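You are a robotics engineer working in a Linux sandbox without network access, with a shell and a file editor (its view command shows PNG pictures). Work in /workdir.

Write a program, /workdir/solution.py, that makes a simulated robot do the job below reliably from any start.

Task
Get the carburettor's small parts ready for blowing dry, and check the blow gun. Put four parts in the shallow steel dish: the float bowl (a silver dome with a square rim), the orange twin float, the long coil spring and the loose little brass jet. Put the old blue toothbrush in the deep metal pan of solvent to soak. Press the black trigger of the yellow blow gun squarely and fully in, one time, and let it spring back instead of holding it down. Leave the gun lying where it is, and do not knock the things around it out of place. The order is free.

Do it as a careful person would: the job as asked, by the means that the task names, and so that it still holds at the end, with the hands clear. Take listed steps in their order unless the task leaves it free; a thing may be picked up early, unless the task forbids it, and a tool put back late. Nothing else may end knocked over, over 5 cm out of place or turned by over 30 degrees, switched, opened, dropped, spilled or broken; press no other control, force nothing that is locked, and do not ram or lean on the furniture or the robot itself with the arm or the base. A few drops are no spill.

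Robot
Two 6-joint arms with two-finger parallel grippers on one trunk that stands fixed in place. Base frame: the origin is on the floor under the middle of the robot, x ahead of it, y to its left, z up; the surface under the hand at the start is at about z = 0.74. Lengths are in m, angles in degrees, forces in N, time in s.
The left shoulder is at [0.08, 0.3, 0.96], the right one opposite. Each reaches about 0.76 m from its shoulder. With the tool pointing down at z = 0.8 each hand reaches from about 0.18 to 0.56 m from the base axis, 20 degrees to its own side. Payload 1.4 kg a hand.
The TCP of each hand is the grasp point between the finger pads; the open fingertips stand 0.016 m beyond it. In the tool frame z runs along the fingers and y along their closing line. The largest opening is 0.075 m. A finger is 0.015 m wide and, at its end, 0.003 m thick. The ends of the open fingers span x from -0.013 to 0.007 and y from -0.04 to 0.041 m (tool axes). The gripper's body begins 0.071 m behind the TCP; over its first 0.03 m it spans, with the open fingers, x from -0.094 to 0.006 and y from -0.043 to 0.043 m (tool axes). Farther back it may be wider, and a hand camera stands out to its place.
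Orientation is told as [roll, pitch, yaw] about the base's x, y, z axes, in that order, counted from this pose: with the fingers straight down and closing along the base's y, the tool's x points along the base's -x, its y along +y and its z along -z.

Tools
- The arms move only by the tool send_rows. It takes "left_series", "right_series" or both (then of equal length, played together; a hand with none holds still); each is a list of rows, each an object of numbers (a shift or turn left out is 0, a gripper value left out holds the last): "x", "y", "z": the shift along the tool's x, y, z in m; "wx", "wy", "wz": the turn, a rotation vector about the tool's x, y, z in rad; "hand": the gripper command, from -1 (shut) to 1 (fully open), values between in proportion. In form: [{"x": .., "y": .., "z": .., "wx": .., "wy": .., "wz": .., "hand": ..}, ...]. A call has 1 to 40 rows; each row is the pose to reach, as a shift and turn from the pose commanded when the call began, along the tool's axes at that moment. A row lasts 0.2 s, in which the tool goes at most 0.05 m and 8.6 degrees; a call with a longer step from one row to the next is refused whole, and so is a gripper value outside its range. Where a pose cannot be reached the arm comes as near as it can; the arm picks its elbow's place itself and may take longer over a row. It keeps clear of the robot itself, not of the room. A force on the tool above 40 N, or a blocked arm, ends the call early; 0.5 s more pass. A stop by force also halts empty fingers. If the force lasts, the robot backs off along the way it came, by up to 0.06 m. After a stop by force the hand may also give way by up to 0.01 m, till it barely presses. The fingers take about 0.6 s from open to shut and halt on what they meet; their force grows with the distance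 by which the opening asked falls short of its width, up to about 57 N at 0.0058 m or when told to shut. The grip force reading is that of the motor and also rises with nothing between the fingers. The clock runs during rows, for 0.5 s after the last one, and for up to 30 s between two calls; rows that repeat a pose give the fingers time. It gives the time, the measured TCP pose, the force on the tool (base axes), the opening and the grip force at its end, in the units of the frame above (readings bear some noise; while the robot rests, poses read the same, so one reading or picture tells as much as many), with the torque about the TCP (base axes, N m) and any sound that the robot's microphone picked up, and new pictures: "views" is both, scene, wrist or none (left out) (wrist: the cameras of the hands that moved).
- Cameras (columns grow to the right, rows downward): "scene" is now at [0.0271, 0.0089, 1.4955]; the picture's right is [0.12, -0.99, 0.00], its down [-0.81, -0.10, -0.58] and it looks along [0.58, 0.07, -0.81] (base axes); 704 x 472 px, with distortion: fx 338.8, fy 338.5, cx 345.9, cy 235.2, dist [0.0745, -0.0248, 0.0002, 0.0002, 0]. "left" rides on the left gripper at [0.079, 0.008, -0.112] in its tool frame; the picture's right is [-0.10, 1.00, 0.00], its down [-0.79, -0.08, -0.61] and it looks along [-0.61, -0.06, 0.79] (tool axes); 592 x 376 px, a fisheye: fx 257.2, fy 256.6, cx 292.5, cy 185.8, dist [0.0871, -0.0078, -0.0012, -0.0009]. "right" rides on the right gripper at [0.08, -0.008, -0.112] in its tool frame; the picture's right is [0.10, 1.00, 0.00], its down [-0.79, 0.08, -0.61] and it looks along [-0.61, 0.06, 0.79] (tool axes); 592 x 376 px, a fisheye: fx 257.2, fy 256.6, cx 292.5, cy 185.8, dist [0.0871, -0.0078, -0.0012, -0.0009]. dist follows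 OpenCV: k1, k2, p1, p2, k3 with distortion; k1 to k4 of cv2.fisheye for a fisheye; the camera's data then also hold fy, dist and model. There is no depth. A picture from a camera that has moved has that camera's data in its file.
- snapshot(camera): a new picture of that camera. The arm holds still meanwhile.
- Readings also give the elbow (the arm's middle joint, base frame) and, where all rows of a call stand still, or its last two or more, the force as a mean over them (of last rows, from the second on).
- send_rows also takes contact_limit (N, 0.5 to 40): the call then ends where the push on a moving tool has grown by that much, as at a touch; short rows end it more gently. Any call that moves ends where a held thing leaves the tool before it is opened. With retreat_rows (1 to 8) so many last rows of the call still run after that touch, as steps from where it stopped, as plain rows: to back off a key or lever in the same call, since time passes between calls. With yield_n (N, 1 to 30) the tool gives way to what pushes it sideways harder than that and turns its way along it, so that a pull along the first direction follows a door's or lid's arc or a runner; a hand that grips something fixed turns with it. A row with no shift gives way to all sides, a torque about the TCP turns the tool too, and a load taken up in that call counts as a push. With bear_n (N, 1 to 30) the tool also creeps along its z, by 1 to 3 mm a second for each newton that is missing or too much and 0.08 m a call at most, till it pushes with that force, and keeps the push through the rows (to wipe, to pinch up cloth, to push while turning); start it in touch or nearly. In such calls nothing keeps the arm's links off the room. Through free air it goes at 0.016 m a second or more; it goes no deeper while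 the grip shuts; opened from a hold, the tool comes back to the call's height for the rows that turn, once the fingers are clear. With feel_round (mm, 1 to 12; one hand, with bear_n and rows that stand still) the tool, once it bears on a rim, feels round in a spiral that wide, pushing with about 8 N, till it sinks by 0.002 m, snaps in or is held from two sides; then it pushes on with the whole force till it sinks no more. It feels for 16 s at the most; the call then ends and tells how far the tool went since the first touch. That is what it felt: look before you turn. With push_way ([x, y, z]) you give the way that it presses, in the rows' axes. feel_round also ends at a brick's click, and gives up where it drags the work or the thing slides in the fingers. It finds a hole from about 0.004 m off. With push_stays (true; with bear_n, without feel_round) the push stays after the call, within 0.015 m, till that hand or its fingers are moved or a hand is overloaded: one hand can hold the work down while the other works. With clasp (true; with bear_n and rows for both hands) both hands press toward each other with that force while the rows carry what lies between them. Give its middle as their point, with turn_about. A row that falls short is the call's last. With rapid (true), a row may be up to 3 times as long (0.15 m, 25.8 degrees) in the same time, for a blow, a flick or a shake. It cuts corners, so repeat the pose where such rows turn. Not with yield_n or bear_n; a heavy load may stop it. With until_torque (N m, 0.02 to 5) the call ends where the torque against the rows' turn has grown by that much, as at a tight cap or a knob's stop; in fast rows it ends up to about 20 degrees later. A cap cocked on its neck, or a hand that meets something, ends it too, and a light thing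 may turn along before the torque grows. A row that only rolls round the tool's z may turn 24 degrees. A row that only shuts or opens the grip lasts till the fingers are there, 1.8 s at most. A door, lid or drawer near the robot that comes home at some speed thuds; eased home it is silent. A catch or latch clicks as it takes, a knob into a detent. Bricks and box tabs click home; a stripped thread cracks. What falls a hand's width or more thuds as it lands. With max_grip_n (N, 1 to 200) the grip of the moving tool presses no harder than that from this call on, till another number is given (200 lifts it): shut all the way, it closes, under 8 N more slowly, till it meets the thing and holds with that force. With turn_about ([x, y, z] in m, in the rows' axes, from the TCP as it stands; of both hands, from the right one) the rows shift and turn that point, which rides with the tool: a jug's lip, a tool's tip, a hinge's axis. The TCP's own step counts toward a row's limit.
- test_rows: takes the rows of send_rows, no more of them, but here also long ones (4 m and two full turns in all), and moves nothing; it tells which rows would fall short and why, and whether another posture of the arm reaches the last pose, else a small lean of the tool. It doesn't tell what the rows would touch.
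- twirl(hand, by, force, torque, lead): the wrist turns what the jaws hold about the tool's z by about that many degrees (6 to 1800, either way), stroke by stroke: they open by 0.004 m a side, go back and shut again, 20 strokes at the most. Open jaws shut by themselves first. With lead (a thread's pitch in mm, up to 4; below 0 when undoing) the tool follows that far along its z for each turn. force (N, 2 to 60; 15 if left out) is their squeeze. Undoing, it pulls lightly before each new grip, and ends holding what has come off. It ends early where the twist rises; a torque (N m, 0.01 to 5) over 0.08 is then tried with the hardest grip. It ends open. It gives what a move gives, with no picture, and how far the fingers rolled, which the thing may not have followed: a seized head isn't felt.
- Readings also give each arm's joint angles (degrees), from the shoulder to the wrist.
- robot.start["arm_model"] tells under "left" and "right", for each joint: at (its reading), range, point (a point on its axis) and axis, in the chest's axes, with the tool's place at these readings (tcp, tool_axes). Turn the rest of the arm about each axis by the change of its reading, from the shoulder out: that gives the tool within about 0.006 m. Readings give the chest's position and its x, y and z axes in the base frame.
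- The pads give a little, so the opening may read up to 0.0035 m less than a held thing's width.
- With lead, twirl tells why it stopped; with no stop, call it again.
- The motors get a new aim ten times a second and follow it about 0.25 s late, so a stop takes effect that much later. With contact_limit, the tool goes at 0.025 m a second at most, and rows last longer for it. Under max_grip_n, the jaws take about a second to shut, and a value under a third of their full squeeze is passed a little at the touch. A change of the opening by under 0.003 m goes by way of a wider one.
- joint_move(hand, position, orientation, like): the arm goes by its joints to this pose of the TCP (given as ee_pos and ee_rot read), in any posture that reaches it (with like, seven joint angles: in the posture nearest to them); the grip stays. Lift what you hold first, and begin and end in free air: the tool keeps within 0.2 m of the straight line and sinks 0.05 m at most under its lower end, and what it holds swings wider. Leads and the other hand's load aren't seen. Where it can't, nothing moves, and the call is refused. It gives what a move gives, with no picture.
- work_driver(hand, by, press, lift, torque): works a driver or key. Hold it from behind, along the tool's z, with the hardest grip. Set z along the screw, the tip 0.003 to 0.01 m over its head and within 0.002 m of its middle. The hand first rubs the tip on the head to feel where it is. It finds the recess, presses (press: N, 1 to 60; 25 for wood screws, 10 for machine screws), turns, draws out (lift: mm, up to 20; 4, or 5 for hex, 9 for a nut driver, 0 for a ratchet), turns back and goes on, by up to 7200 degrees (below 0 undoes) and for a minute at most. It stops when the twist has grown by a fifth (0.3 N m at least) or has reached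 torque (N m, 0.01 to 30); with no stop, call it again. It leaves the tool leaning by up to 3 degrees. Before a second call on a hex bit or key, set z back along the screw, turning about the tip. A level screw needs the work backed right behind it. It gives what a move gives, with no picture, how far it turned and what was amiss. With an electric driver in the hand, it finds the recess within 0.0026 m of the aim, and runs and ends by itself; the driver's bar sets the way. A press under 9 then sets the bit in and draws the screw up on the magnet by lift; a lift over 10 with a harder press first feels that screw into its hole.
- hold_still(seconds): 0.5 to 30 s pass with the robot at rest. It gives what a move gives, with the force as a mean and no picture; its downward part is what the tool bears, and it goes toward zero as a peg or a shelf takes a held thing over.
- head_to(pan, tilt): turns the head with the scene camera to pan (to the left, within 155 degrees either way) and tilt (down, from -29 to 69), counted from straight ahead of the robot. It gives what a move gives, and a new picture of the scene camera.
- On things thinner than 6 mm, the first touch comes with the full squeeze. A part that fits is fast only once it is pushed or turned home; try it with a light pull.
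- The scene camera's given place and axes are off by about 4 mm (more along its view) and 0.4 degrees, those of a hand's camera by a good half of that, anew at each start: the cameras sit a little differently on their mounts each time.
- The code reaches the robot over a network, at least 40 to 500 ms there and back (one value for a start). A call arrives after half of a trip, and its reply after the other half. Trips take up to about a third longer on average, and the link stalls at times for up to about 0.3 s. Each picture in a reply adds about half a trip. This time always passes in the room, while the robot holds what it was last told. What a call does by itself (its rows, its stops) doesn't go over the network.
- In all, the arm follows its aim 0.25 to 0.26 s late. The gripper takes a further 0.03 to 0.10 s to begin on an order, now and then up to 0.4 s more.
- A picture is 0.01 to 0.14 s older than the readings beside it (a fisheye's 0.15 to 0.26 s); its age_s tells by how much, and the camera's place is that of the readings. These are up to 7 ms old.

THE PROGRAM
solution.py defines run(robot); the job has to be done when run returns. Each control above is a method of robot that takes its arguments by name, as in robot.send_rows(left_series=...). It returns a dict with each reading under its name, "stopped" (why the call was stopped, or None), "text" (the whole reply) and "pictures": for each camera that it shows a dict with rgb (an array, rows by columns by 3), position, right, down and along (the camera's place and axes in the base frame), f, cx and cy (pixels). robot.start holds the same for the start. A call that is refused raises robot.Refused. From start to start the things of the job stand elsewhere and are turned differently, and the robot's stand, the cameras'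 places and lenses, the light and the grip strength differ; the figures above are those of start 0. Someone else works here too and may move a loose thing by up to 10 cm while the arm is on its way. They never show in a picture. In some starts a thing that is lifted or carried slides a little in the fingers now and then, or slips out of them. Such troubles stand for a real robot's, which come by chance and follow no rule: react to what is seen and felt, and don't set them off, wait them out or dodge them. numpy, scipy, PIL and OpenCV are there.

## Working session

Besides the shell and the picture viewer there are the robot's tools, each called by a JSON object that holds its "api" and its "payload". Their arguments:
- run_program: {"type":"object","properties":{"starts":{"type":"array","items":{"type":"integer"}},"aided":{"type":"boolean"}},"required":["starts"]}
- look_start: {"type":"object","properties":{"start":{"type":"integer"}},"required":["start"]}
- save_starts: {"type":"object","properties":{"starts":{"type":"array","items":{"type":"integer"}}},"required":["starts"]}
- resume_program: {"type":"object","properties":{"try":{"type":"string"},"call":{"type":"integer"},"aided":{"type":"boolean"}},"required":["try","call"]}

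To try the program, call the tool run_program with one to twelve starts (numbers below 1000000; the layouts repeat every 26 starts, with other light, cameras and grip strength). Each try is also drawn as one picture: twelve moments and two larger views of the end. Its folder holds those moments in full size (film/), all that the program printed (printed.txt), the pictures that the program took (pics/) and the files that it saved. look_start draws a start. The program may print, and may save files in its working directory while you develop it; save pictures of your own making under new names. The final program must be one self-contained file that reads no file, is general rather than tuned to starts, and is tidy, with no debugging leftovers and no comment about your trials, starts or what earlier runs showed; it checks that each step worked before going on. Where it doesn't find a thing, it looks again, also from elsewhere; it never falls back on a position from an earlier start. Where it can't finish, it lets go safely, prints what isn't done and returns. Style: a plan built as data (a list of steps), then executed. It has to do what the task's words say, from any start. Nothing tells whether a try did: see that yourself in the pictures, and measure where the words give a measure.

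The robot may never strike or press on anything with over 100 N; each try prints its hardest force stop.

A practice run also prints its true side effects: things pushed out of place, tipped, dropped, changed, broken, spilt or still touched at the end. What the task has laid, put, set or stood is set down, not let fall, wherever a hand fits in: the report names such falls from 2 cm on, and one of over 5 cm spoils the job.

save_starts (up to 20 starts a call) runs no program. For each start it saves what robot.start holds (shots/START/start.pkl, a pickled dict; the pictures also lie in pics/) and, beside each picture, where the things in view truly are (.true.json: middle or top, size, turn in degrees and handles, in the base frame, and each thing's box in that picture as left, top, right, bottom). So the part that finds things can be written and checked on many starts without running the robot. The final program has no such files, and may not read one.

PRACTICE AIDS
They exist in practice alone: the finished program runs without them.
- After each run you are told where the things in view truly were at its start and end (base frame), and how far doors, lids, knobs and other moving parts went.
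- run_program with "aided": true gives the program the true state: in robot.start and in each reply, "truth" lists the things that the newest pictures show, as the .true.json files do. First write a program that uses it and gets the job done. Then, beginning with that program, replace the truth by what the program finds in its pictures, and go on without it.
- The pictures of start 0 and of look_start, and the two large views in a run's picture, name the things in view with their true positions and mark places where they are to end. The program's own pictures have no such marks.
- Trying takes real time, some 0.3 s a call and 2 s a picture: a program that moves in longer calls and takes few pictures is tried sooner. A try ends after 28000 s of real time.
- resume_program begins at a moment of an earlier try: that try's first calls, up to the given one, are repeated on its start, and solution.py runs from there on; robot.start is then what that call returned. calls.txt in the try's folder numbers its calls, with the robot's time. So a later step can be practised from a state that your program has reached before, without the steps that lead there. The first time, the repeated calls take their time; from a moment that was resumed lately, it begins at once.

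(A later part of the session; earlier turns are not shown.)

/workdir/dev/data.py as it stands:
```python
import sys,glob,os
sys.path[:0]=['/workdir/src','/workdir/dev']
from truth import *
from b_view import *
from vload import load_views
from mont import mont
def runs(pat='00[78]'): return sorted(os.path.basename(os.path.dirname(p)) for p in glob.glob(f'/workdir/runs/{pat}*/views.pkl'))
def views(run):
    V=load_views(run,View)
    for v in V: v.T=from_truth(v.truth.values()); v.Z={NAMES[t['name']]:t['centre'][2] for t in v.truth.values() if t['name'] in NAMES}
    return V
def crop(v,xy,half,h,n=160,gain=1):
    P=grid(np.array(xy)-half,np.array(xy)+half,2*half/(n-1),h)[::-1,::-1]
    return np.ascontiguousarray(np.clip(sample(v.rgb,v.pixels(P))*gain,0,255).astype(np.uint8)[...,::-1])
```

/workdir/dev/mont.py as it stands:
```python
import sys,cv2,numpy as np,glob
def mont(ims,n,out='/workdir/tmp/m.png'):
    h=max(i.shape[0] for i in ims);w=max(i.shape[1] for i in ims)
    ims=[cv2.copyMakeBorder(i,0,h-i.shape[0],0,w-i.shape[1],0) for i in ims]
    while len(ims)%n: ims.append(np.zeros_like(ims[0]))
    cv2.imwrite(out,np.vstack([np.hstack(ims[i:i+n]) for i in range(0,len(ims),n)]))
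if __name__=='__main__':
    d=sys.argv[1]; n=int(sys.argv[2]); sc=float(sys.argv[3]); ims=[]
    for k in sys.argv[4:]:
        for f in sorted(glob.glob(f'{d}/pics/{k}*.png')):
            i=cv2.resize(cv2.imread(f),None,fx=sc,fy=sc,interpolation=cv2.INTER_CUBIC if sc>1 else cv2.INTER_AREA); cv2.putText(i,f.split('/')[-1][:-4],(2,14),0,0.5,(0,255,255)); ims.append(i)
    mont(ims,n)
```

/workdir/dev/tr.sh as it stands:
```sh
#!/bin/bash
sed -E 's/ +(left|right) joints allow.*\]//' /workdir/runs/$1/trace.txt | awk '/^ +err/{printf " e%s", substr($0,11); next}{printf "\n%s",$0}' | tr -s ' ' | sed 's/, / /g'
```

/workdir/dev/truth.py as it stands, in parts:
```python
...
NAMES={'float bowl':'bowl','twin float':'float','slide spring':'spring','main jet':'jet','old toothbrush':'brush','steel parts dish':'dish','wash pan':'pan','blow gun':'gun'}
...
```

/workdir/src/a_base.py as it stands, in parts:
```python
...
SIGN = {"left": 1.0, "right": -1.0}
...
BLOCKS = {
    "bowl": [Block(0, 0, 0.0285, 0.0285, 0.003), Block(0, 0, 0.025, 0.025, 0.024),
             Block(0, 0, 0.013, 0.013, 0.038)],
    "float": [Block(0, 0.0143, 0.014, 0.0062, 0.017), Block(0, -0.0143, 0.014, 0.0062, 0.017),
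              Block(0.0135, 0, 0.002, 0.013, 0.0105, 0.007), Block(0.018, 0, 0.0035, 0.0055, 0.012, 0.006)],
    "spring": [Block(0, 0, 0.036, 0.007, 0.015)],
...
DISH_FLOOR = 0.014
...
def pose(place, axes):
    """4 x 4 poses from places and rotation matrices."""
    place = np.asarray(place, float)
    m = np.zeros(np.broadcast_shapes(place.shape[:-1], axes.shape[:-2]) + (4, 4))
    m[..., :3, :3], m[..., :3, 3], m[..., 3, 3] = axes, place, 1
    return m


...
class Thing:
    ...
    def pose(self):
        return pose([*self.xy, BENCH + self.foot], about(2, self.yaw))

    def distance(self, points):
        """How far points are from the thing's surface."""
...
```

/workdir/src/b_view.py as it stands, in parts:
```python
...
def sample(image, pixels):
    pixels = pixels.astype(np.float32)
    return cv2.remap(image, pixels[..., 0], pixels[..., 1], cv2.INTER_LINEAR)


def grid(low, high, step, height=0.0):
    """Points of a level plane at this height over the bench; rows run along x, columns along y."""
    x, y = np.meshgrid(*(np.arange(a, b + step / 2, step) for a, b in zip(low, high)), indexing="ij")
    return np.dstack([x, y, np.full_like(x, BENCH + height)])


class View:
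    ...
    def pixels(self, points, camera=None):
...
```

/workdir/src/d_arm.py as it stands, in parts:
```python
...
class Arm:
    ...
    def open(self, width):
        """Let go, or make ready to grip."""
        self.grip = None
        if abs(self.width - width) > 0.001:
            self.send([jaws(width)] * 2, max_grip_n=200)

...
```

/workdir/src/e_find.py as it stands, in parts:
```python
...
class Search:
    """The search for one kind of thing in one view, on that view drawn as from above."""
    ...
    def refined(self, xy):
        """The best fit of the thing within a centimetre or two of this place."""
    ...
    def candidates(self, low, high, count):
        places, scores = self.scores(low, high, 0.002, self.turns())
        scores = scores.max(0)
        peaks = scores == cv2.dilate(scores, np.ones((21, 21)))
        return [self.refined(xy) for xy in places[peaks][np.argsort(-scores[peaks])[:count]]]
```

```bash
cd /workdir && cat dev/truth.py dev/vload.py dev/p3.py; dev/tr.sh 008_start4 | cut -c1-200 | head -150
```

```text
import json,sys
sys.path.insert(0,'/workdir/src')
from a_base import *
NAMES={'float bowl':'bowl','twin float':'float','slide spring':'spring','main jet':'jet','old toothbrush':'brush','steel parts dish':'dish','wash pan':'pan','blow gun':'gun'}
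def from_truth(ts):
    W={}
    for t in ts:
        n=NAMES.get(t['name'])
        if not n: continue
        xy=np.array(t['centre'][:2]); yaw=np.radians(t['yaw'])
        if n=='float': yaw+=np.pi; xy=xy-0.0037*np.array([np.cos(yaw),np.sin(yaw)])
        if n=='jet': yaw+=np.pi/2
        if n=='gun':
            yaw+=np.radians(91); xy=xy+about(2,yaw)[:2,:2]@[0.012,0.060]; yaw-=np.radians(16)
        W[n]=Thing(n,xy,yaw)
    return W
def truth(s):
    return from_truth([t for c in ('scene','left','right') for t in json.load(open(f'/workdir/shots/{s%26}/pics/000_{c}.true.json'))['things']])
import pickle,cv2,numpy as np
def load_views(run,View):
    out=[]
    for d in pickle.load(open(f'/workdir/runs/{run}/views.pkl','rb')):
        v=View.__new__(View); v.__dict__.update(d); v.rgb=cv2.imdecode(d['rgb'],1).astype(np.float32); v.mask=cv2.imdecode(d['mask'],0).astype(np.float32); v.run=run; v.k=len(out); out.append(v)
    return out
from p2 import *
for order in sys.argv[1:]:
  R=[];t0=time.time()
  for s in (0,2,4,9,11,16,17,18):
    W=truth(s); r=[]
    for n in [{'b':'bowl','s':'spring','f':'float','j':'jet'}[c] for c in order]:
        oth=[t for k,t in W.items() if k!=n]
        wf=partial(way_into_dish,*dish_places(n,W['dish'],oth),oth)
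        b=best_grip(A,W[n],oth,wf)
        if b[2]:
            c,w=wf(b[1],b[2]); P=w[0]@np.linalg.inv(b[2].tool); W[n]=Thing(n,P[:2,3],np.arctan2(P[1,0],P[0,0]),DISH_FLOOR); r.append(f'{c:.0f}')
        else: r.append('X')
    R.append(','.join(r))
  print(order,' | '.join(R),round(time.time()-t0),flush=True)

STEP look the bench over
 1 t3.1 l n12 [0.233 0.4268 1.0017] F[2.9 0.8 2.7] w0.0749 0.1 e[1.2 2. 0.5]
 2 t6.2 r n12 [0.2328 -0.4249 1.0026] F[1.7 -0.9 1.3] w0.0749 0.1 e[ 1. -0.1 1.4]
END True cpu 2
STEP press the blow gun's trigger once
GRIP gun 0.0 left x-10 a-0+0 l10
 5 t14.2 l n18 [0.4485 0.2098 0.8189] F[-4.2 0.9 0.5] w0.0749 0.1 e[-0.1 -7.6 3.1]
 look 3 True [-0.3 2.5 -0.7] [0.6 1.6 2.5]
 7 t16.9 l n5 [0.4477 0.2205 0.7868] F[0.6 -0.3 0.7] w0.0749 0.0 e[-1.2 5.5 0.3]
 look 4 True [-0.5 0.9 -1. ] [0.6 1.7 2.3]
 9 t19.4 l n3 [0.4483 0.2164 0.7785] F[-0.4 0.5 1.6] w0.0749 0.0 e[-0.8 -0.2 -1.3]
 10 t20.7 l n3 [0.4495 0.2174 0.7787] F[-0.8 0.5 -0.2] w0.0749 0.0 e[ 0.4 0.8 -1.1]
 11 t22.0 l n3 [0.4502 0.2154 0.7699] F[0.3 0.2 1.0] w0.0749 0.2 e[ 1.1 -1.2 2.1]
 12 t23.3 l n3 [0.4473 0.2169 0.7599] F[-4.8 1.4 2.3] w0.0749 0.0 e[-1.8 0.3 -1.9]
 13 t26.4 l n4 [0.4485 0.2178 0.76] F[0.7 0.1 0.6] w0.0749 0.1 heard: click
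 14 t28.5 l n7 [0.4481 0.2187 0.8153] F[-0.3 -0.1 -2.4] w0.0749 0.0 e[-0.4 0.9 0.3]
 look 5 True [-0.4 2.5 -2. ] [0.5 1.6 2.5]
END True cpu 3
STEP put the toothbrush in the solvent
GRIP brush inf None None
GRIP brush 8.9 left x59 a180+0 l40
GRIP brush 8.9 left x59 a180+0 l40
 16 t38.3 l n14 [0.6891 0.2397 0.8135] F[-7.2 0.4 1.3] w0.0749 0.0 e[3.4 0. 1.4]
 look 6 True [-0.4 -0.9 -6.5] [-1.2 2.2 2. ]
 18 t40.4 l n2 [0.6897 0.2397 0.8135] F[-8.0 0.4 0.5] w0.036 0.1
 19 t42.1 l n5 [0.6824 0.2417 0.7836] F[-1.3 0.8 0.6] w0.036 0.1 e[-3.3 -1.4 -3. ]
 look 7 True [-0.8 1.8 -5.9] [-1.1 2.3 2.2]
 21 t44.5 l n3 [0.6867 0.2409 0.7816] F[-7.6 1.1 1.3] w0.036 0.1 e[0.6 0.5 2.6]
 22 t45.7 l n3 [0.6848 0.2401 0.776] F[-6.6 0.9 1.7] w0.036 0.0 e[-1.3 -0.3 -3. ]
 23 t47.0 l n3 [0.6864 0.2404 0.7797] F[-7.4 1.7 1.1] w0.036 0.1 e[ 0.3 -0. 0.7]
 24 t48.5 l n4 [0.6864 0.2402 0.7697] F[-1.3 0.3 1.4] w0.036 0.1 e[ 0.3 -0.2 2.7]
 25 t49.9 l n3 [0.6875 0.2414 0.7632] F[-6.6 0.8 2.3] w0.036 0.0 e[1.4 1. 2.2]
 26 t53.2 l n3 [0.6893 0.2413 0.7632] F[-1.7 0.0 1.7] w0.0077 35.9
TRUE old toothbrush [0.743 0.231 0.748] 170.0 -> [0.743 0.231 0.783] 170.0 3
 27 t55.0 l n6 [0.6894 0.2422 0.7992] F[3.6 0.4 -2.2] w0.0077 35.7 e[ 0.1 0.9 -4. ]
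 look 8 True [-0.5 -1. -7.6] [-1.2 2.3 2. ]
TRUE old toothbrush [0.743 0.231 0.783] 170.0 -> [0.499 0.353 0.801] 120.0 3
 29 t61.3 l n23 [0.4728 0.4049 0.8123] F[-1.6 -1.6 1.6] w0.0077 35.7 e[-1.3 2.1 4.6]
TRUE old toothbrush [0.499 0.353 0.801] 120.0 -> [0.501 0.349 0.77] 120.0 4
 30 t63.0 l n5 [0.4747 0.4 0.7814] F[-0.8 0.5 0.7] w0.0077 36.1 e[ 0.6 -2.8 -3.3]
 look 9 True [-2.1 -4. -2. ] [-1.1 3.1 2.1]
TRUE old toothbrush [0.501 0.349 0.77] 120.0 -> [0.502 0.354 0.757] 120.0 3
 32 t65.3 l n4 [0.4756 0.4075 0.7684] F[-0.6 -0.5 1.2] w0.0077 36.2 e[-0.2 1.6 0.3]
TRUE old toothbrush [0.502 0.354 0.757] 120.0 -> [0.502 0.353 0.749] 120.0 2
 33 t66.6 l n3 [0.4755 0.4042 0.7588] F[-0.9 -1.2 2.4] w0.0077 36.0 e[-0.3 -1.7 1.7]
 34 t67.9 l n2 [0.4757 0.4042 0.7586] F[-3.2 -1.3 2.4] w0.0147 0.2
 35 t70.0 l n7 [0.4766 0.4065 0.8022] F[0.7 0.2 -1.1] w0.0147 0.0 e[0.8 0.6 0.1]
 look 10 True [-2. -5.1 -3. ] [-1.3 3.2 1.8]
GRIP brush 4.6 left x-57 a180+0 l-0
 37 t75.9 l n14 [0.5334 0.3049 0.8144] F[-3.1 0.9 0.5] w0.0147 0.1 e[-0.1 -1.8 1.4]
 38 t77.4 l n2 [0.5335 0.3057 0.8144] F[-3.1 1.0 0.6] w0.0749 0.0
 look 11 True [-1.8 -1. -0.7] [0.6 1.6 2.3]
 40 t79.8 l n2 [0.5335 0.3058 0.8144] F[-3.2 -0.7 0.9] w0.036 0.0
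 41 t81.4 l n5 [0.5308 0.3059 0.7793] F[-1.0 -0.4 1.8] w0.036 0.1 e[-0.5 1.3 -1.4]
 look 12 True [-2. -0.9 -0.3] [0.7 1.7 2.3]
 43 t83.6 l n3 [0.5315 0.3032 0.7724] F[-0.6 -0.4 2.2] w0.036 0.0 e[-0. -1.3 -0.9]
 44 t84.9 l n3 [0.5324 0.3065 0.7762] F[-6.4 -0.4 0.4] w0.036 0.1 e[0.9 2. 2.9]
 45 t86.3 l n3 [0.5298 0.3027 0.769] F[3.9 0.5 -1.3] w0.036 0.1 e[-1.7 -1.8 -4.3]
 46 t87.6 l n3 [0.5311 0.3061 0.7658] F[-4.7 -0.3 0.8] w0.036 0.1 e[-0.4 1.6 4.5]
 47 t88.8 l n3 [0.5329 0.3025 0.7559] F[0.8 0.1 2.9] w0.036 0.1 e[ 1.4 -2. 0.6]
 48 t91.5 l n3 [0.5315 0.302 0.7559] F[-1.3 0.4 2.8] w0.014 16.5
TRUE old toothbrush [0.501 0.352 0.748] 120.0 -> [0.5 0.349 0.783] 121.0 7
 49 t93.5 l n6 [0.5306 0.298 0.792] F[0.9 1.2 -2.5] w0.014 16.8 e[-0.9 -4. -3.9]
 look 13 True [-1.9 1.2 -1.3] [0.6 1.6 2.6]
TRUE old toothbrush [0.5 0.349 0.783] 121.0 -> [0.711 -0.047 0.928] 29.0 89
 51 t102.8 l n38 [0.6737 -0.0559 0.9867] F[-1.0 0.7 1.4] w0.014 16.2 e[ 1.3 1.8 -1.4]
 look 14 True [ 5.7 2.1 -12.1] [-0.2 4.3 0.3]
TRUE old toothbrush [0.711 -0.047 0.928] 29.0 -> [0.72 -0.051 0.858] 31.0 89
 53 t106.4 l n12 [0.6804 -0.0635 0.9158] F[-6.3 2.5 2.5] w0.014 16.7 e[1.9 1.3 1.8]
 look 15 True [ 5.8 2.6 -13.1] [-0.2 4.1 0.4]
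TRUE old toothbrush [0.72 -0.051 0.858] 31.0 -> [0.719 -0.052 0.838] 31.0 89
 55 t108.5 l n4 [0.6791 -0.0652 0.8963] F[-5.4 2.8 2.6] w0.014 16.4 e[0.7 0.1 0.3]
TRUE old toothbrush [0.719 -0.052 0.838] 31.0 -> [0.719 -0.052 0.829] 30.0 89
 56 t109.8 l n3 [0.6791 -0.0654 0.8864] F[-5.6 3.3 2.8] w0.014 16.1 e[ 0.7 -0.1 1.4]
TRUE old toothbrush [0.719 -0.052 0.829] 30.0 -> [0.728 -0.047 0.818] 30.0 86
 57 t111.1 l n2 [0.6789 -0.0657 0.8882] F[-4.6 3.2 2.4] w0.022 0.1
TRUE old toothbrush [0.728 -0.047 0.818] 30.0 -> [0.771 -0.019 0.787] 28.0 84
 58 t115.2 l n17 [0.6644 -0.0603 0.9995] F[6.4 -2.6 -1.8] w0.022 0.1 e[-0.3 -1.2 -0.5]
 look 16 True [ 7.3 3.3 -13.6] [-0.2 4.2 0.2]
 60 t122.8 l n31 [0.2327 0.427 1.004] F[3.1 1.6 1.3] w0.022 0.1 e[0.9 2.2 2.8]
 61 t128.8 r n26 [0.6172 -0.0496 0.8916] F[-7.2 -3.4 0.0] w0.0749 0.0 e[ 0. 4.4 -1.7]
 look 17 True [ 1.5 -5.7 -5.1] [-0.4 1.8 1.2]
END True cpu 14
STEP put the float bowl in the dish
GRIP bowl 0.8 right x6 a180+0 l20
GRIP bowl 0.8 right x6 a180+0 l20
 63 t134.7 r n16 [0.4077 -0.171 0.8252] F[-2.4 -1.3 0.9] w0.0749 0.1 e[-0.7 -3.3 2. ]
 look 18 True [-0.5 -1.5 -2.1] [0.2 1.8 0.6]
 65 t137.6 r n5 [0.4083 -0.1731 0.7853] F[0.1 0.7 1.3] w0.0749 0.1 e[-2.2 -1.3 -4.9]
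 look 19 True [-0.2 -1.9 -1.6] [0.3 2. 0.6]
 67 t140.0 r n3 [0.4096 -0.172 0.7829] F[0.0 -0.4 2.0] w0.0749 0.1 e[-0.6 -0.6 0.2]
 68 t141.6 r n4 [0.4096 -0.1701 0.7717] F[0.4 0.6 2.1] w0.0749 0.0 e[-0.6 1.3 1. ]
 69 t142.9 r n3 [0.4118 -0.1725 0.766] F[-0.5 0.9 2.5] w0.0749 0.0 e[ 1.6 -1.1 1.3]
 70 t145.8 r n3 [0.4112 -0.1739 0.7642] F[0.1 -0.1 1.9] w0.0508 16.1
TRUE float bowl [0.413 -0.179 0.76] 144.0 -> [0.412 -0.181 0.799] 144.0 0
 71 t147.7 r n6 [0.4111 -0.1756 0.8045] F[-0.6 0.5 -3.3] w0.0508 16.9 e[-0.1 -1.7 0.3]
 look 20 True [-1. -2.4 -2.5] [0.4 1.9 0.6]
TRUE float bowl [0.412 -0.181 0.799] 144.0 -> [0.48 -0.018 0.822] 150.0 1
 73 t152.8 r n17 [0.4765 -0.0098 0.8277] F[0.2 0.0 1.3] w0.0508 16.5 e[0.9 4.7 3.1]
 look 21 True [ 0.9 -5.4 -3. ] [-0.4 2.2 0.6]
TRUE float bowl [0.48 -0.018 0.822] 150.0 -> [0.478 -0.022 0.793] 150.0 1
 75 t155.3 r n5 [0.475 -0.0141 0.7992] F[1.4 2.3 1.5] w0.0508 16.7 e[ 1.3 -2.7 -2.9]
 look 22 True [ 0.6 -5.5 -2.7] [-0.4 2.1 0.6]
 77 t157.4 r n3 [0.4741 -0.0109 0.7935] F[-0.9 -0.4 1.9] w0.0508 16.2 e[0.1 0.5 2.7]
TRUE float bowl [0.479 -0.021 0.788] 150.0 -> [0.479 -0.021 0.774] 149.0 1
 78 t158.9 r n4 [0.4741 -0.0113 0.7802] F[0.3 -0.8 1.8] w0.0508 16.6 e[0.1 0.1 0.4]
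 79 t160.2 r n2 [0.4744 -0.0116 0.7801] F[-1.8 -1.9 0.5] w0.0588 0.0
 80 t162.3 r n7 [0.4733 -0.0113 0.822] F[0.4 0.2 -2.3] w0.0588 0.2 e[-0.7 0.1 -2.8]
 look 23 True [ 1.5 -6.6 -3.5] [-0.5 2.2 0.4]
 82 t165.9 r n9 [0.4671 -0.0072 0.8625] F[5.8 3.1 0.1] w0.0588 0.1 e[-0.6 0.6 1.9]
 83 t167.2 r n2 [0.4668 -0.0069 0.8625] F[1.0 1.6 -1.6] w0.0745 0.1
 look 24 True [ 2.4 -7.2 -4.4] [-0.5 2.1 0.4]
END True cpu 6
STEP put the twin float in the dish
GRIP float 2.0 right x-9 a-0+0 l44
GRIP float 2.0 right x-9 a-0+0 l44
 85 t172.2 r n16 [0.6808 -0.2338 0.817] F[-6.8 -1.4 0.9] w0.0745 0.0 e[-0.6 -4.3 -0. ]
 look 25 True [ 0.9 -3.6 -5.3] [0.4 2.2 1.3]
 87 t174.4 r n2 [0.6815 -0.2337 0.8173] F[-4.8 -1.0 0.6] w0.0616 0.0
 88 t176.1 r n5 [0.6857 -0.2264 0.7945] F[-3.0 -0.4 1.7] w0.0616 0.0 e[2.8 6.8 6.5]
 look 26 True [ 1.6 -6. -5.1] [0.4 2.2 1.2]
 90 t178.3 r n4 [0.6805 -0.2333 0.7757] F[1.1 0.5 0.8] w0.0616 0.0 e[-1.7 -2.6 -5.1]
 91 t179.7 r n3 [0.678 -0.2302 0.7697] F[5.3 0.4 -1.3] w0.0616 0.0 e[ -4.2 0.5 -11.1]
 92 t180.9 r n3 [0.6822 -0.233 0.7838] F[-1.6 1.1 -2.4] w0.0616 0.1 e[-0. -2.3 3. ]
 93 t182.4 r n4 [0.6865 -0.2275 0.7787] F[-1.1 0.3 2.1] w0.0616 0.0 e[4.3 3.2 9.9]
 94 t183.9 r n4 [0.6812 -0.2326 0.7621] F[-5.4 -0.3 2.0] w0.0616 0.3 e[-1. -1.9 -0.7]
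 95 t186.6 r n3 [0.6828 -0.2325 0.762] F[-4.9 0.6 2.2] w0.0409 16.9
TRUE twin float [0.696 -0.242 0.749] 151.0 -> [0.693 -0.246 0.78] 151.0 1
 96 t188.5 r n6 [0.6812 -0.2362 0.7945] F[-0.9 0.1 -2.4] w0.0409 15.9 e[-1.6 -3.7 -7.5]
 look 27 True [ 0.6 -2.2 -6.5] [0.4 2.3 1.3]
TRUE twin float [0.693 -0.246 0.78] 151.0 -> [0.517 -0.075 0.817] 134.0 1
 98 t194.3 r n20 [0.5054 -0.0559 0.8294] F[-4.7 -5.6 0.6] w0.0409 16.3 e[-2.6 0.5 6.2]
 look 28 True [ 2.5 -8. -4.7] [-0.4 2.6 0.2]
TRUE twin float [0.517 -0.075 0.817] 134.0 -> [0.52 -0.07 0.784] 135.0 0
 100 t196.9 r n5 [0.5083 -0.0504 0.7961] F[0.9 0.5 0.8] w0.0409 16.3 e[ 2.3 0.1 -2.2]
 look 29 True [ 2.3 -6.4 -3.8] [-0.3 2.8 0.3]
TRUE twin float [0.52 -0.07 0.784] 135.0 -> [0.519 -0.07 0.776] 134.0 0
 102 t198.9 r n3 [0.5074 -0.051 0.7878] F[0.4 1.6 2.3] w0.0409 16.6 e[1.2 1.1 1.3]
TRUE twin float [0.519 -0.07 0.776] 134.0 -> [0.517 -0.072 0.763] 135.0 0
 103 t200.3 r n4 [0.5048 -0.0524 0.7758] F[1.0 0.7 1.5] w0.0409 16.7 e[-1.4 -0.3 0.3]
 104 t201.5 r n2 [0.5051 -0.0528 0.7757] F[0.6 -0.5 1.0] w0.0486 0.0
 105 t203.6 r n7 [0.5061 -0.0549 0.8212] F[-0.2 0.1 -1.0] w0.0486 0.2 e[-0.1 -2.8 0.7]
 look 30 True [ 1. -5.7 -5.6] [-0.6 2.7 0.4]
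 107 t207.8 r n13 [0.4711 -0.0062 0.8743] F[-3.5 -3.2 0.6] w0.0486 0.0 e[ 2.9 2.6 11.6]
 108 t209.9 r n2 [0.4705 -0.0052 0.8751] F[0.4 0.0 -0.3] w0.0749 0.1
 look 31 True [ 1.4 -5.9 -3.9] [-0.5 2. 0.8]
END True cpu 5
STEP put the spring in the dish
 110 t213.8 r n12 [0.3513 -0.1289 0.8541] F[4.2 1.6 0.5] w0.0749 0.1 e[-6.6 -1.8 -8.1]
```

```bash
cd /workdir && ls runs/008_start4 runs/008_start4/pics | head -70; cat runs/008_start2/printed.txt | tail -30; ls runs/008_start4/film
```

```text
runs/008_start4:
calls.txt
film
film.png
log.pkl
pics
printed.txt
solution.py
trace.txt
views.pkl

runs/008_start4/pics:
000_left.json
000_left.png
000_right.json
000_right.png
000_scene.json
000_scene.png
004_scene.json
004_scene.png
005_scene.json
005_scene.png
008_left.json
008_left.png
010_left.json
010_left.png
019_left.json
019_left.png
022_left.json
022_left.png
025_left.json
025_left.png
036_left.json
036_left.png
040_left.json
040_left.png
046_left.json
046_left.png
050_left.json
050_left.png
054_left.json
054_left.png
064_left.json
064_left.png
067_left.json
067_left.png
069_left.json
069_left.png
076_left.json
076_left.png
080_right.json
080_right.png
083_right.json
083_right.png
085_right.json
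085_right.png
092_right.json
092_right.png
095_right.json
095_right.png
097_right.json
097_right.png
103_right.json
103_right.png
106_right.json
106_right.png
109_right.json
109_right.png
112_right.json
112_right.png
  File "solution.py", line 1015, in run
    p=_Proxy(robot); _old_run(p); View(p.snapshot(camera='scene')['pictures']['scene'])
                     ~~~~~~~~^^^
  File "solution.py", line 953, in run
    undone = [step.text for step in PLAN if not carry_out(job, step)]
                                                ~~~~~~~~~^^^^^^^^^^^
  File "solution.py", line 1004, in carry_out
    t0=time.process_time(); _say('STEP',step.text); r=_old_carry(job,step); _say('END',r,f'cpu {time.process_time()-t0:.0f}'); return r
                                                      ~~~~~~~~~~^^^^^^^^^^
  File "solution.py", line 947, in carry_out
    job.recover()
    ~~~~~~~~~~~^^
  File "solution.py", line 916, in recover
    arm.move(shifted(arm.tool, 0.04 * UP))
    ~~~~~~~~^^^^^^^^^^^^^^^^^^^^^^^^^^^^^^
  File "solution.py", line 684, in move
    self.follow(self.joints_for(np.array(poses)), 0.3, to_touch)
    ~~~~~~~~~~~^^^^^^^^^^^^^^^^^^^^^^^^^^^^^^^^^^^^^^^^^^^^^^^^^
  File "solution.py", line 984, in f
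    r=old(self,*a,**k)
  File "solution.py", line 677, in follow
    self.send([dict(zip(("x", "y", "z", "wx", "wy", "wz"), row.tolist()))
    ~~~~~~~~~^^^^^^^^^^^^^^^^^^^^^^^^^^^^^^^^^^^^^^^^^^^^^^^^^^^^^^^^^^^^
               for row in np.hstack([steps[:, :3, 3], turn_of(steps[:, :3, :3])])])
               ^^^^^^^^^^^^^^^^^^^^^^^^^^^^^^^^^^^^^^^^^^^^^^^^^^^^^^^^^^^^^^^^^^^^
  File "solution.py", line 652, in send
    raise Trouble(f"the {name} is not in the fingers")
<run_path>.Trouble: the bowl is not in the fingers
00_0s.png
01_14s.png
02_38s.png
03_61s.png
04_88s.png
05_109s.png
06_143s.png
07_172s.png
08_223s.png
09_278s.png
10_328s.png
11_373s.png
```

View /workdir/runs/008_start4/film.png

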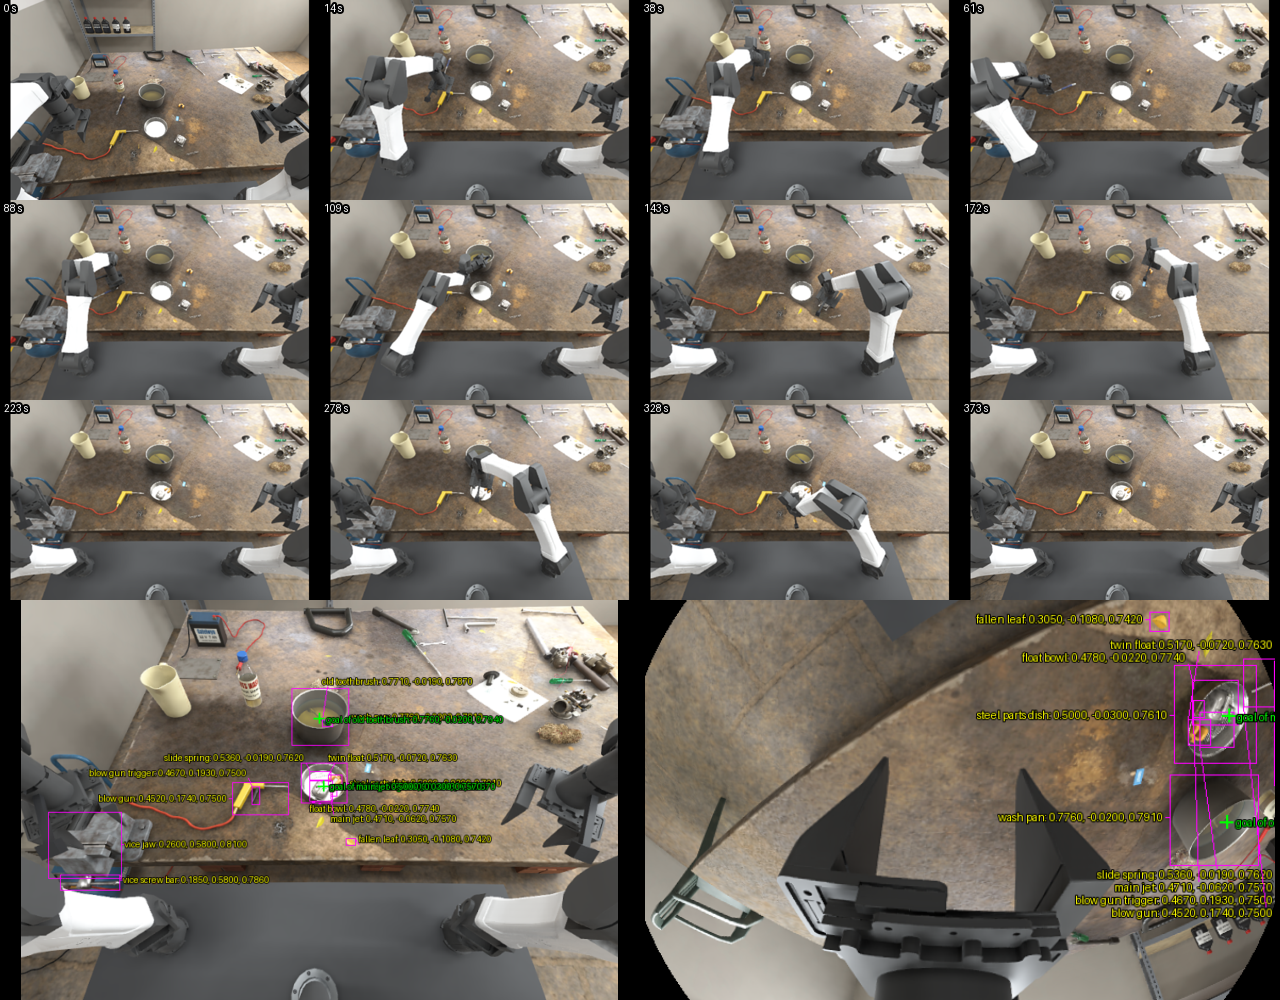

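```bash
cd /workdir && dev/tr.sh 008_start2 | cut -c1-220 | tail -22; grep -l "left the tool" runs/*/trace.txt; for r in runs/008*; do grep -B6 -A25 "left the tool" $r/trace.txt | grep -v "^      err" | cut -c1-200| head -40; echo; done | tail -45
```

```text
TRUE float bowl [0.221 -0.176 0.76] 138.0 -> [0.222 -0.173 0.802] 138.0 1
 49 t100.0 r n6 [0.2183 -0.1751 0.8078] F[-0.4 -0.5 -2.3] w0.0632 17.4 e[2.2 1.9 2.3]
TRUE float bowl [0.222 -0.173 0.802] 138.0 -> [0.223 -0.173 0.76] 138.0 0
 50 t101.2 r n2 [0.2182 -0.1747 0.808] F[-0.5 -1.5 -2.1] w0.0749 0.1
 51 t103.6 r n9 [0.2414 -0.1694 0.8698] F[1.0 0.5 -2.9] w0.0749 0.0 e[-1.7 -0.1 -0.3]
 look 15 True [ 0.4 3.7 -4.1] [ 0.2 -2.9 3.2]
GRIP bowl 1.5 right x-1 a180+0 l-20
GRIP bowl 1.5 right x-1 a180+0 l-20
 53 t108.5 r n13 [0.2234 -0.1775 0.8202] F[1.4 1.0 0.6] w0.0749 0.0 e[ 0.4 -0.4 -2. ]
 look 16 True [-2.3 1. -4. ] [ 0.3 -3.6 3.2]
 55 t110.8 r n5 [0.2232 -0.1734 0.7928] F[2.2 -0.8 1.3] w0.0749 0.0 e[-2.5 1. 0.7]
 look 17 True [-1.7 -0. -4.3] [ 0.3 -3.7 2.9]
 57 t112.8 r n3 [0.2259 -0.1735 0.7859] F[-2.7 -0.9 2.1] w0.0749 0.0 e[ 0.8 -0.1 0.6]
 58 t114.2 r n4 [0.2266 -0.1731 0.7735] F[-0.2 0.7 1.3] w0.0749 0.0 e[1.5 0.3 0.2]
 59 t115.5 r n3 [0.224 -0.1733 0.7667] F[0.6 -0.5 0.5] w0.0749 0.1 e[-1.1 0.1 -0.6]
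 60 t118.3 r n3 [0.2225 -0.174 0.7658] F[0.4 0.4 1.1] w0.0507 17.5
TRUE float bowl [0.221 -0.174 0.76] 138.0 -> [0.223 -0.174 0.799] 138.0 1
 61 t120.1 r n6 [0.2241 -0.1737 0.8053] F[-1.0 -0.9 -3.1] w0.0507 18.2 e[ 1.6 0.3 -0.5]
 look 18 True [-1.4 0.3 -4. ] [ 0.2 -3.6 2.8]
TRUE float bowl [0.223 -0.174 0.799] 138.0 -> [0.309 -0.137 0.76] -123.0 0
 63 t127.4 r n40 [0.2961 -0.1487 0.8056] F[0.3 0.5 -2.4] w0.0316 0.0 stopped in row 29 (right hand): the held thing left the tool; the commanded pose is now the measured one stopped in row 29 (right hand): the held thing
 64 t129.2 r n6 [0.2981 -0.1486 0.8477] F[3.1 2.1 -1.4] w0.0 0.1
runs/008_start17/trace.txt
runs/008_start2/trace.txt


  50 t106.0 r n3 [0.2964, -0.2316, 0.7623] F[0.9, -0.9, -0.1] w0.0507 16.6  right joints allow a turn about the tool's z of: [170.0, -70.0]
TRUE float bowl [0.302, -0.229, 0.76] -119.0 -> [0.302, -0.226, 0.803] -119.0 1
  51 t108.1 r n6 [0.2976, -0.2297, 0.8057] F[-2.4, -0.7, -1.3] w0.0507 15.9  right joints allow a turn about the tool's z of: [170.0, -70.0]
  look 15 True [ 1.7 -2.1 -0.7] [-3.2  0.2 -0.6]
TRUE float bowl [0.302, -0.226, 0.803] -119.0 -> [0.303, -0.208, 0.76] -148.0 0
  53 t112.6 r n31 [0.3457, -0.1777, 0.82] F[-2.2, -0.8, 0.0] w0.0327 0.0 stopped in row 15 (right hand): the held thing left the tool; the commanded pose is now the measured one right joints allow a t
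  54 t113.9 r n2 [0.3455, -0.1767, 0.8197] F[2.1, 1.5, -0.7] w0.075 0.1  right joints allow a turn about the tool's z of: [120.0, -120.0]
  55 t116.8 r n11 [0.372, -0.1716, 0.8673] F[-4.3, -1.4, 0.2] w0.075 0.0  right joints allow a turn about the tool's z of: [100.0, -140.0]
  look 16 True [ 3.8  0.5 -1.4] [-3.3 -0.1  0.5]
GRIP bowl 0.8 right x5 a180+0 l10
GRIP bowl 0.8 right x5 a180+0 l10
  57 t122.7 r n12 [0.2985, -0.2086, 0.8207] F[3.2, 0.1, -0.6] w0.075 0.0  right joints allow a turn about the tool's z of: [140.0, -110.0]
  look 17 True [ 2.9 -2.2 -1.2] [-3.2  0.1 -0.8]
  59 t125.2 r n5 [0.2948, -0.2089, 0.7859] F[-0.9, -1.0, 1.1] w0.075 0.0  right joints allow a turn about the tool's z of: [140.0, -110.0]
  look 18 True [ 3.3 -2.5 -0.5] [-3.2 -0.  -0.8]
  61 t127.3 r n3 [0.2945, -0.2081, 0.7811] F[-0.1, 0.2, 2.1] w0.075 0.0  right joints allow a turn about the tool's z of: [140.0, -110.0]
  62 t128.6 r n3 [0.2958, -0.2093, 0.7696] F[-2.3, -1.0, 3.1] w0.075 0.2  right joints allow a turn about the tool's z of: [140.0, -110.0]
  63 t129.9 r n3 [0.2956, -0.2078, 0.7636] F[-0.7, -1.2, 1.2] w0.075 0.0  right joints allow a turn about the tool's z of: [140.0, -110.0]
  64 t132.9 r n3 [0.2957, -0.2081, 0.7635] F[0.3, -0.3, 1.1] w0.0507 15.4  right joints allow a turn about the tool's z of: [140.0, -110.0]
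TRUE float bowl [0.303, -0.208, 0.76] -148.0 -> [0.302, -0.207, 0.801] -148.0 0
  65 t134.8 r n6 [0.2948, -0.2065, 0.805] F[-0.5, 0.5, -1.4] w0.0507 16.8  right joints allow a turn about the tool's z of: [140.0, -110.0]
  look 19 True [ 2.9 -2.3 -1.3] [-3.2  0.  -0.6]
TRUE float bowl [0.302, -0.207, 0.801] -148.0 -> [0.422, -0.093, 0.818] 150.0 1
  67 t141.3 r n23 [0.4135, -0.086, 0.823] F[-1.8, -0.4, -0.6] w0.0507 15.6  right joints allow a turn about the tool's z of: [60.0, -180.0]

  60 t118.3 r n3 [0.2225, -0.174, 0.7658] F[0.4, 0.4, 1.1] w0.0507 17.5  right joints allow a turn about the tool's z of: [60.0, -150.0]
TRUE float bowl [0.221, -0.174, 0.76] 138.0 -> [0.223, -0.174, 0.799] 138.0 1
  61 t120.1 r n6 [0.2241, -0.1737, 0.8053] F[-1.0, -0.9, -3.1] w0.0507 18.2  right joints allow a turn about the tool's z of: [60.0, -190.0]
  look 18 True [-1.4  0.3 -4. ] [ 0.2 -3.6  2.8]
TRUE float bowl [0.223, -0.174, 0.799] 138.0 -> [0.309, -0.137, 0.76] -123.0 0
  63 t127.4 r n40 [0.2961, -0.1487, 0.8056] F[0.3, 0.5, -2.4] w0.0316 0.0 stopped in row 29 (right hand): the held thing left the tool; the commanded pose is now the measured one right joints allow a 
  64 t129.2 r n6 [0.2981, -0.1486, 0.8477] F[3.1, 2.1, -1.4] w0.0 0.1  right joints allow a turn about the tool's z of: [140.0, -110.0]
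```

```bash
cd /workdir && export OMP_NUM_THREADS=1 OPENBLAS_NUM_THREADS=1 && cat > dev/c4.py <<'E'
from c3 import *
rows=[[] for _ in range(5)]
for run in runs():
    V=views(run)
    if not any(v.tag=='jet' for v in V): continue
    g=lambda tag,w,k=-1:[v for v in V if v.tag==tag and w in v.where][k]
    for row,(v,n,h,r) in zip(rows,[(g('brush','look_at'),'pan',.08,.11),(V[-1],'pan',.1,.11),(g('bowl','transfer'),'dish',.02,.085),(g('jet','transfer'),'dish',.02,.085),(g('jet','look_at'),'dish',.02,.085)]):
        row.append(crop(v,v.T[n].xy,r,h,168))
mont(sum(rows,[]),len(rows[0]))
E
cd dev && python3 c4.py
```

```text
Traceback (most recent call last):
  File "/workdir/dev/c4.py", line 7, in <module>
    for row,(v,n,h,r) in zip(rows,[(g('brush','look_at'),'pan',.08,.11),(V[-1],'pan',.1,.11),(g('bowl','transfer'),'dish',.02,.085),(g('jet','transfer'),'dish',.02,.085),(g('jet','look_at'),'dish',.02,.085)]):
                                    ~^^^^^^^^^^^^^^^^^^^
  File "/workdir/dev/c4.py", line 6, in <lambda>
    g=lambda tag,w,k=-1:[v for v in V if v.tag==tag and w in v.where][k]
                        ~~~~~~~~~~~~~~~~~~~~~~~~~~~~~~~~~~~~~~~~~~~~~^^^
IndexError: list index out of range
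```

View /workdir/tmp/m.png

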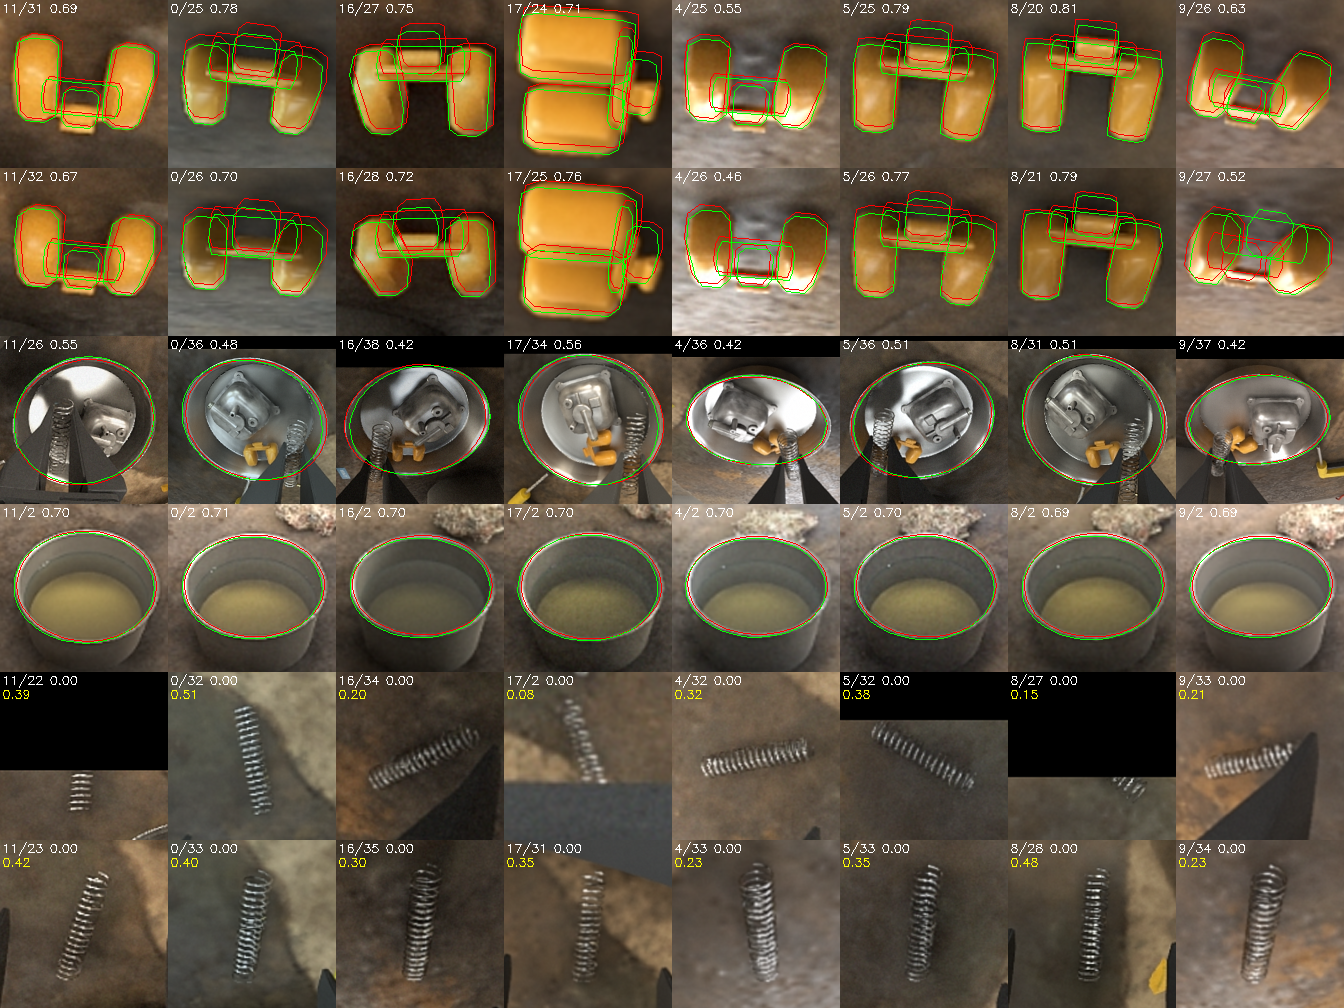

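```bash
cd /workdir/dev && export OMP_NUM_THREADS=1 OPENBLAS_NUM_THREADS=1 && sed -i 's/g=lambda tag,w,k=-1:\[v for v in V if v.tag==tag and w in v.where\]\[k\]/g=lambda tag,w,k=-1:([v for v in V if v.tag==tag and w in v.where] or V)[k]/' c4.py && python3 c4.py && echo ok
```

```text
ok
```

View /workdir/tmp/m.png

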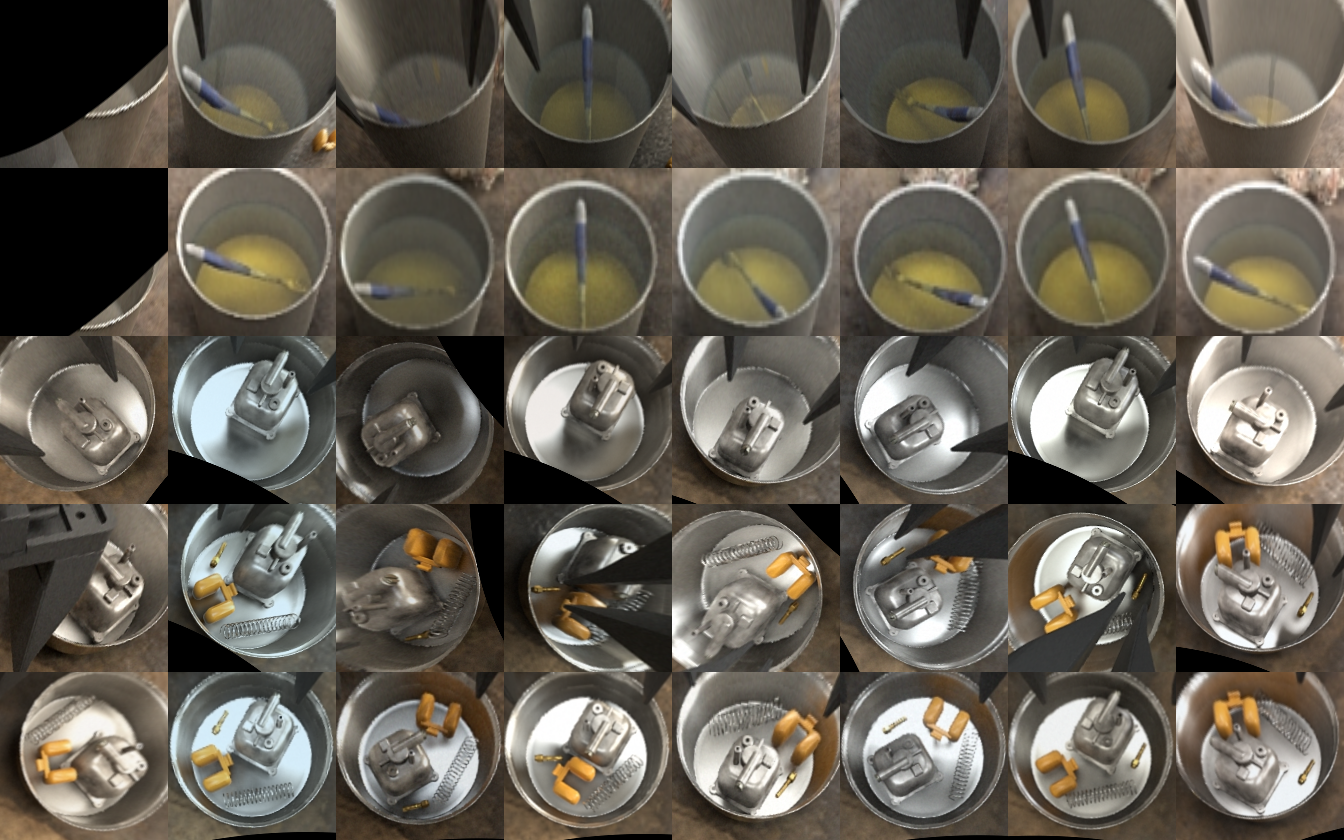

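```bash
cd /workdir/dev && export OMP_NUM_THREADS=1 OPENBLAS_NUM_THREADS=1 && cat > f2.py <<'E'
from c3 import *
from multiprocessing import Pool
cv2.setNumThreads(1)
def one(run):
    V=views(run); out=[]
    if not any(v.tag=='jet' for v in V): return out
    for v in V:
        if v.where[:2]==['put','look_at'] or v.where[1:3]==['put','look_at']:
            if v.tag=='brush': continue
            d=v.T['dish']
            for n in ('bowl','float','spring','jet'):
                S=Search(v,n,DISH_FLOOR); C=[c for c in S.candidates(d.xy-.07,d.xy+.07,3) if np.linalg.norm(c.xy-d.xy)<.065]
                inside=np.linalg.norm(v.T[n].xy-d.xy)<.07
                if inside:
                    t=S.refined(v.T[n].xy); out.append((n,'true',round(float(t.score),2),round(np.linalg.norm(t.xy-v.T[n].xy)*1000)))
                else:
                    C=[c for c in C if all(o.distance(c.pose[:3,3])>.004 for k,o in v.T.items() if k in BLOCKS)]
                    out.append((n,'false',round(float(max([c.score for c in C],default=0)),2),0))
    for v,k in ((V[2],'false'),(V[-1],'true')):
        if v.fisheye: continue
        S=Search(v,'brush',0); p=v.T['pan']; P=grid(p.xy-.1,p.xy+.1,.002,.101); ins=np.linalg.norm(P[...,:2]-p.xy,axis=2)<.09
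        t=sample(S.tones,v.pixels(P)); y=t[...,1]-0.5*t[...,2]; y=t[...,1]
        out.append(('brush',k,np.round(np.sort(y[ins])[[10,40,80,500,1500]],2).tolist(),0))
    return out
R=sum(Pool(2).map(one,runs()),[])
for key in sorted({r[:2] for r in R}): print(key,sorted(r[2] for r in R if r[:2]==key),max(r[3] for r in R if r[:2]==key))
E
python3 f2.py | sed -E 's/([0-9]\.[0-9]{2})[0-9]+/\1/g'
```

```text
('bowl', 'true') [0.19, 0.19, 0.2, 0.2, 0.21, 0.21, 0.21, 0.22, 0.22, 0.22, 0.22, 0.23, 0.23, 0.23, 0.23, 0.23, 0.24, 0.24, 0.25, 0.25, 0.25, 0.26, 0.27, 0.27, 0.27, 0.29, 0.29, 0.3] 27
('brush', 'false') [[-0.11, -0.10, -0.10, -0.10, -0.09], [-0.11, -0.10, -0.10, -0.07, -0.07], [-0.10, -0.09, -0.09, -0.07, -0.05], [-0.10, -0.09, -0.09, -0.07, -0.05], [-0.09, -0.09, -0.07, -0.07, -0.07], [-0.07, -0.07, -0.07, -0.07, -0.05], [-0.07, -0.07, -0.07, -0.07, -0.05], [-0.07, -0.07, -0.05, -0.05, -0.05]] 0
('brush', 'true') [[-0.38, -0.36, -0.30, -0.11, -0.07], [-0.37, -0.33, -0.25, -0.10, -0.09], [-0.37, -0.31, -0.25, -0.07, -0.05], [-0.34, -0.31, -0.25, -0.09, -0.07], [-0.31, -0.25, -0.15, -0.07, -0.07], [-0.31, -0.25, -0.20, -0.10, -0.07], [-0.28, -0.18, -0.10, -0.07, -0.05]] 0
('float', 'false') [0.0, 0.0, 0.0, 0.05, 0.07, 0.07, 0.07] 0
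('float', 'true') [0.54, 0.56, 0.56, 0.57, 0.59, 0.59, 0.62, 0.62, 0.63, 0.67, 0.67, 0.67, 0.71, 0.73, 0.73, 0.74, 0.75, 0.75, 0.8, 0.8, 0.8] 5
('jet', 'false') [0.0, 0.0, 0.0, 0.0, 0.0, 0.0, 0.0, 0.0, 0.0, 0.0, 0.0, 0.22, 0.23, 0.26, 0.27, 0.27, 0.28, 0.29, 0.3, 0.31, 0.31] 0
('jet', 'true') [0.33, 0.45, 0.53, 0.6, 0.61, 0.62, 0.64] 2
('spring', 'false') [0.0, 0.0, 0.0, 0.0, 0.0, 0.0, 0.0, 0.0, 0.0, 0.0, 0.0, 0.0, 0.14, 0.15] 0
('spring', 'true') [0.14, 0.14, 0.15, 0.15, 0.15, 0.15, 0.17, 0.18, 0.18, 0.19, 0.21, 0.21, 0.24, 0.25] 19
```

```bash
cd /workdir/dev && cat > m1.py <<'E'
from data import *
import pickle
for run in runs():
    L=pickle.load(open(f'/workdir/runs/{run}/log.pkl','rb')); last={}; prev=None; mind={}
    for name,kw,r in L:
        if 'left_ee_pos' not in r: r={**(prev or {}),**r}
        for t in r.get('truth') or []:
            if t['name'] not in NAMES or 'left_ee_pos' not in r: continue
            o=last.get(t['name']); c=np.array(t['centre'])
            D=lambda r,c:round(min(np.linalg.norm(np.array(r[s+'_ee_pos'])-c) for s in SIGN),3)
            if o and np.linalg.norm(c-o['centre'])>.02 and abs(c[2]-o['centre'][2])<.003 and D(prev,o['centre'])>.07:
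                print(run,name,t['name'],o['centre'],c,'min so far',mind[t['name']],'before',D(prev,o['centre']),'after',D(r,o['centre']),r['clock'])
            last[t['name']]=t; mind[t['name']]=min(mind.get(t['name'],9),D(r,c))
        prev=r
E
python3 m1.py
```

```text
007_start11 send_rows main jet [0.246, 0.03, 0.743] [ 0.256 -0.027  0.743] min so far 0.134 before 0.473 after 0.067 255.5
008_start16 send_rows twin float [0.697, -0.186, 0.749] [ 0.629 -0.149  0.749] min so far 0.074 before 0.074 after 0.037 212.1
008_start4 send_rows main jet [0.396, 0.08, 0.743] [0.423 0.029 0.743] min so far 0.126 before 0.46 after 0.069 310.5
008_start9 send_rows steel parts dish [0.5, -0.03, 0.761] [ 0.551 -0.03   0.761] min so far 0.176 before 0.177 after 0.165 127.5
```

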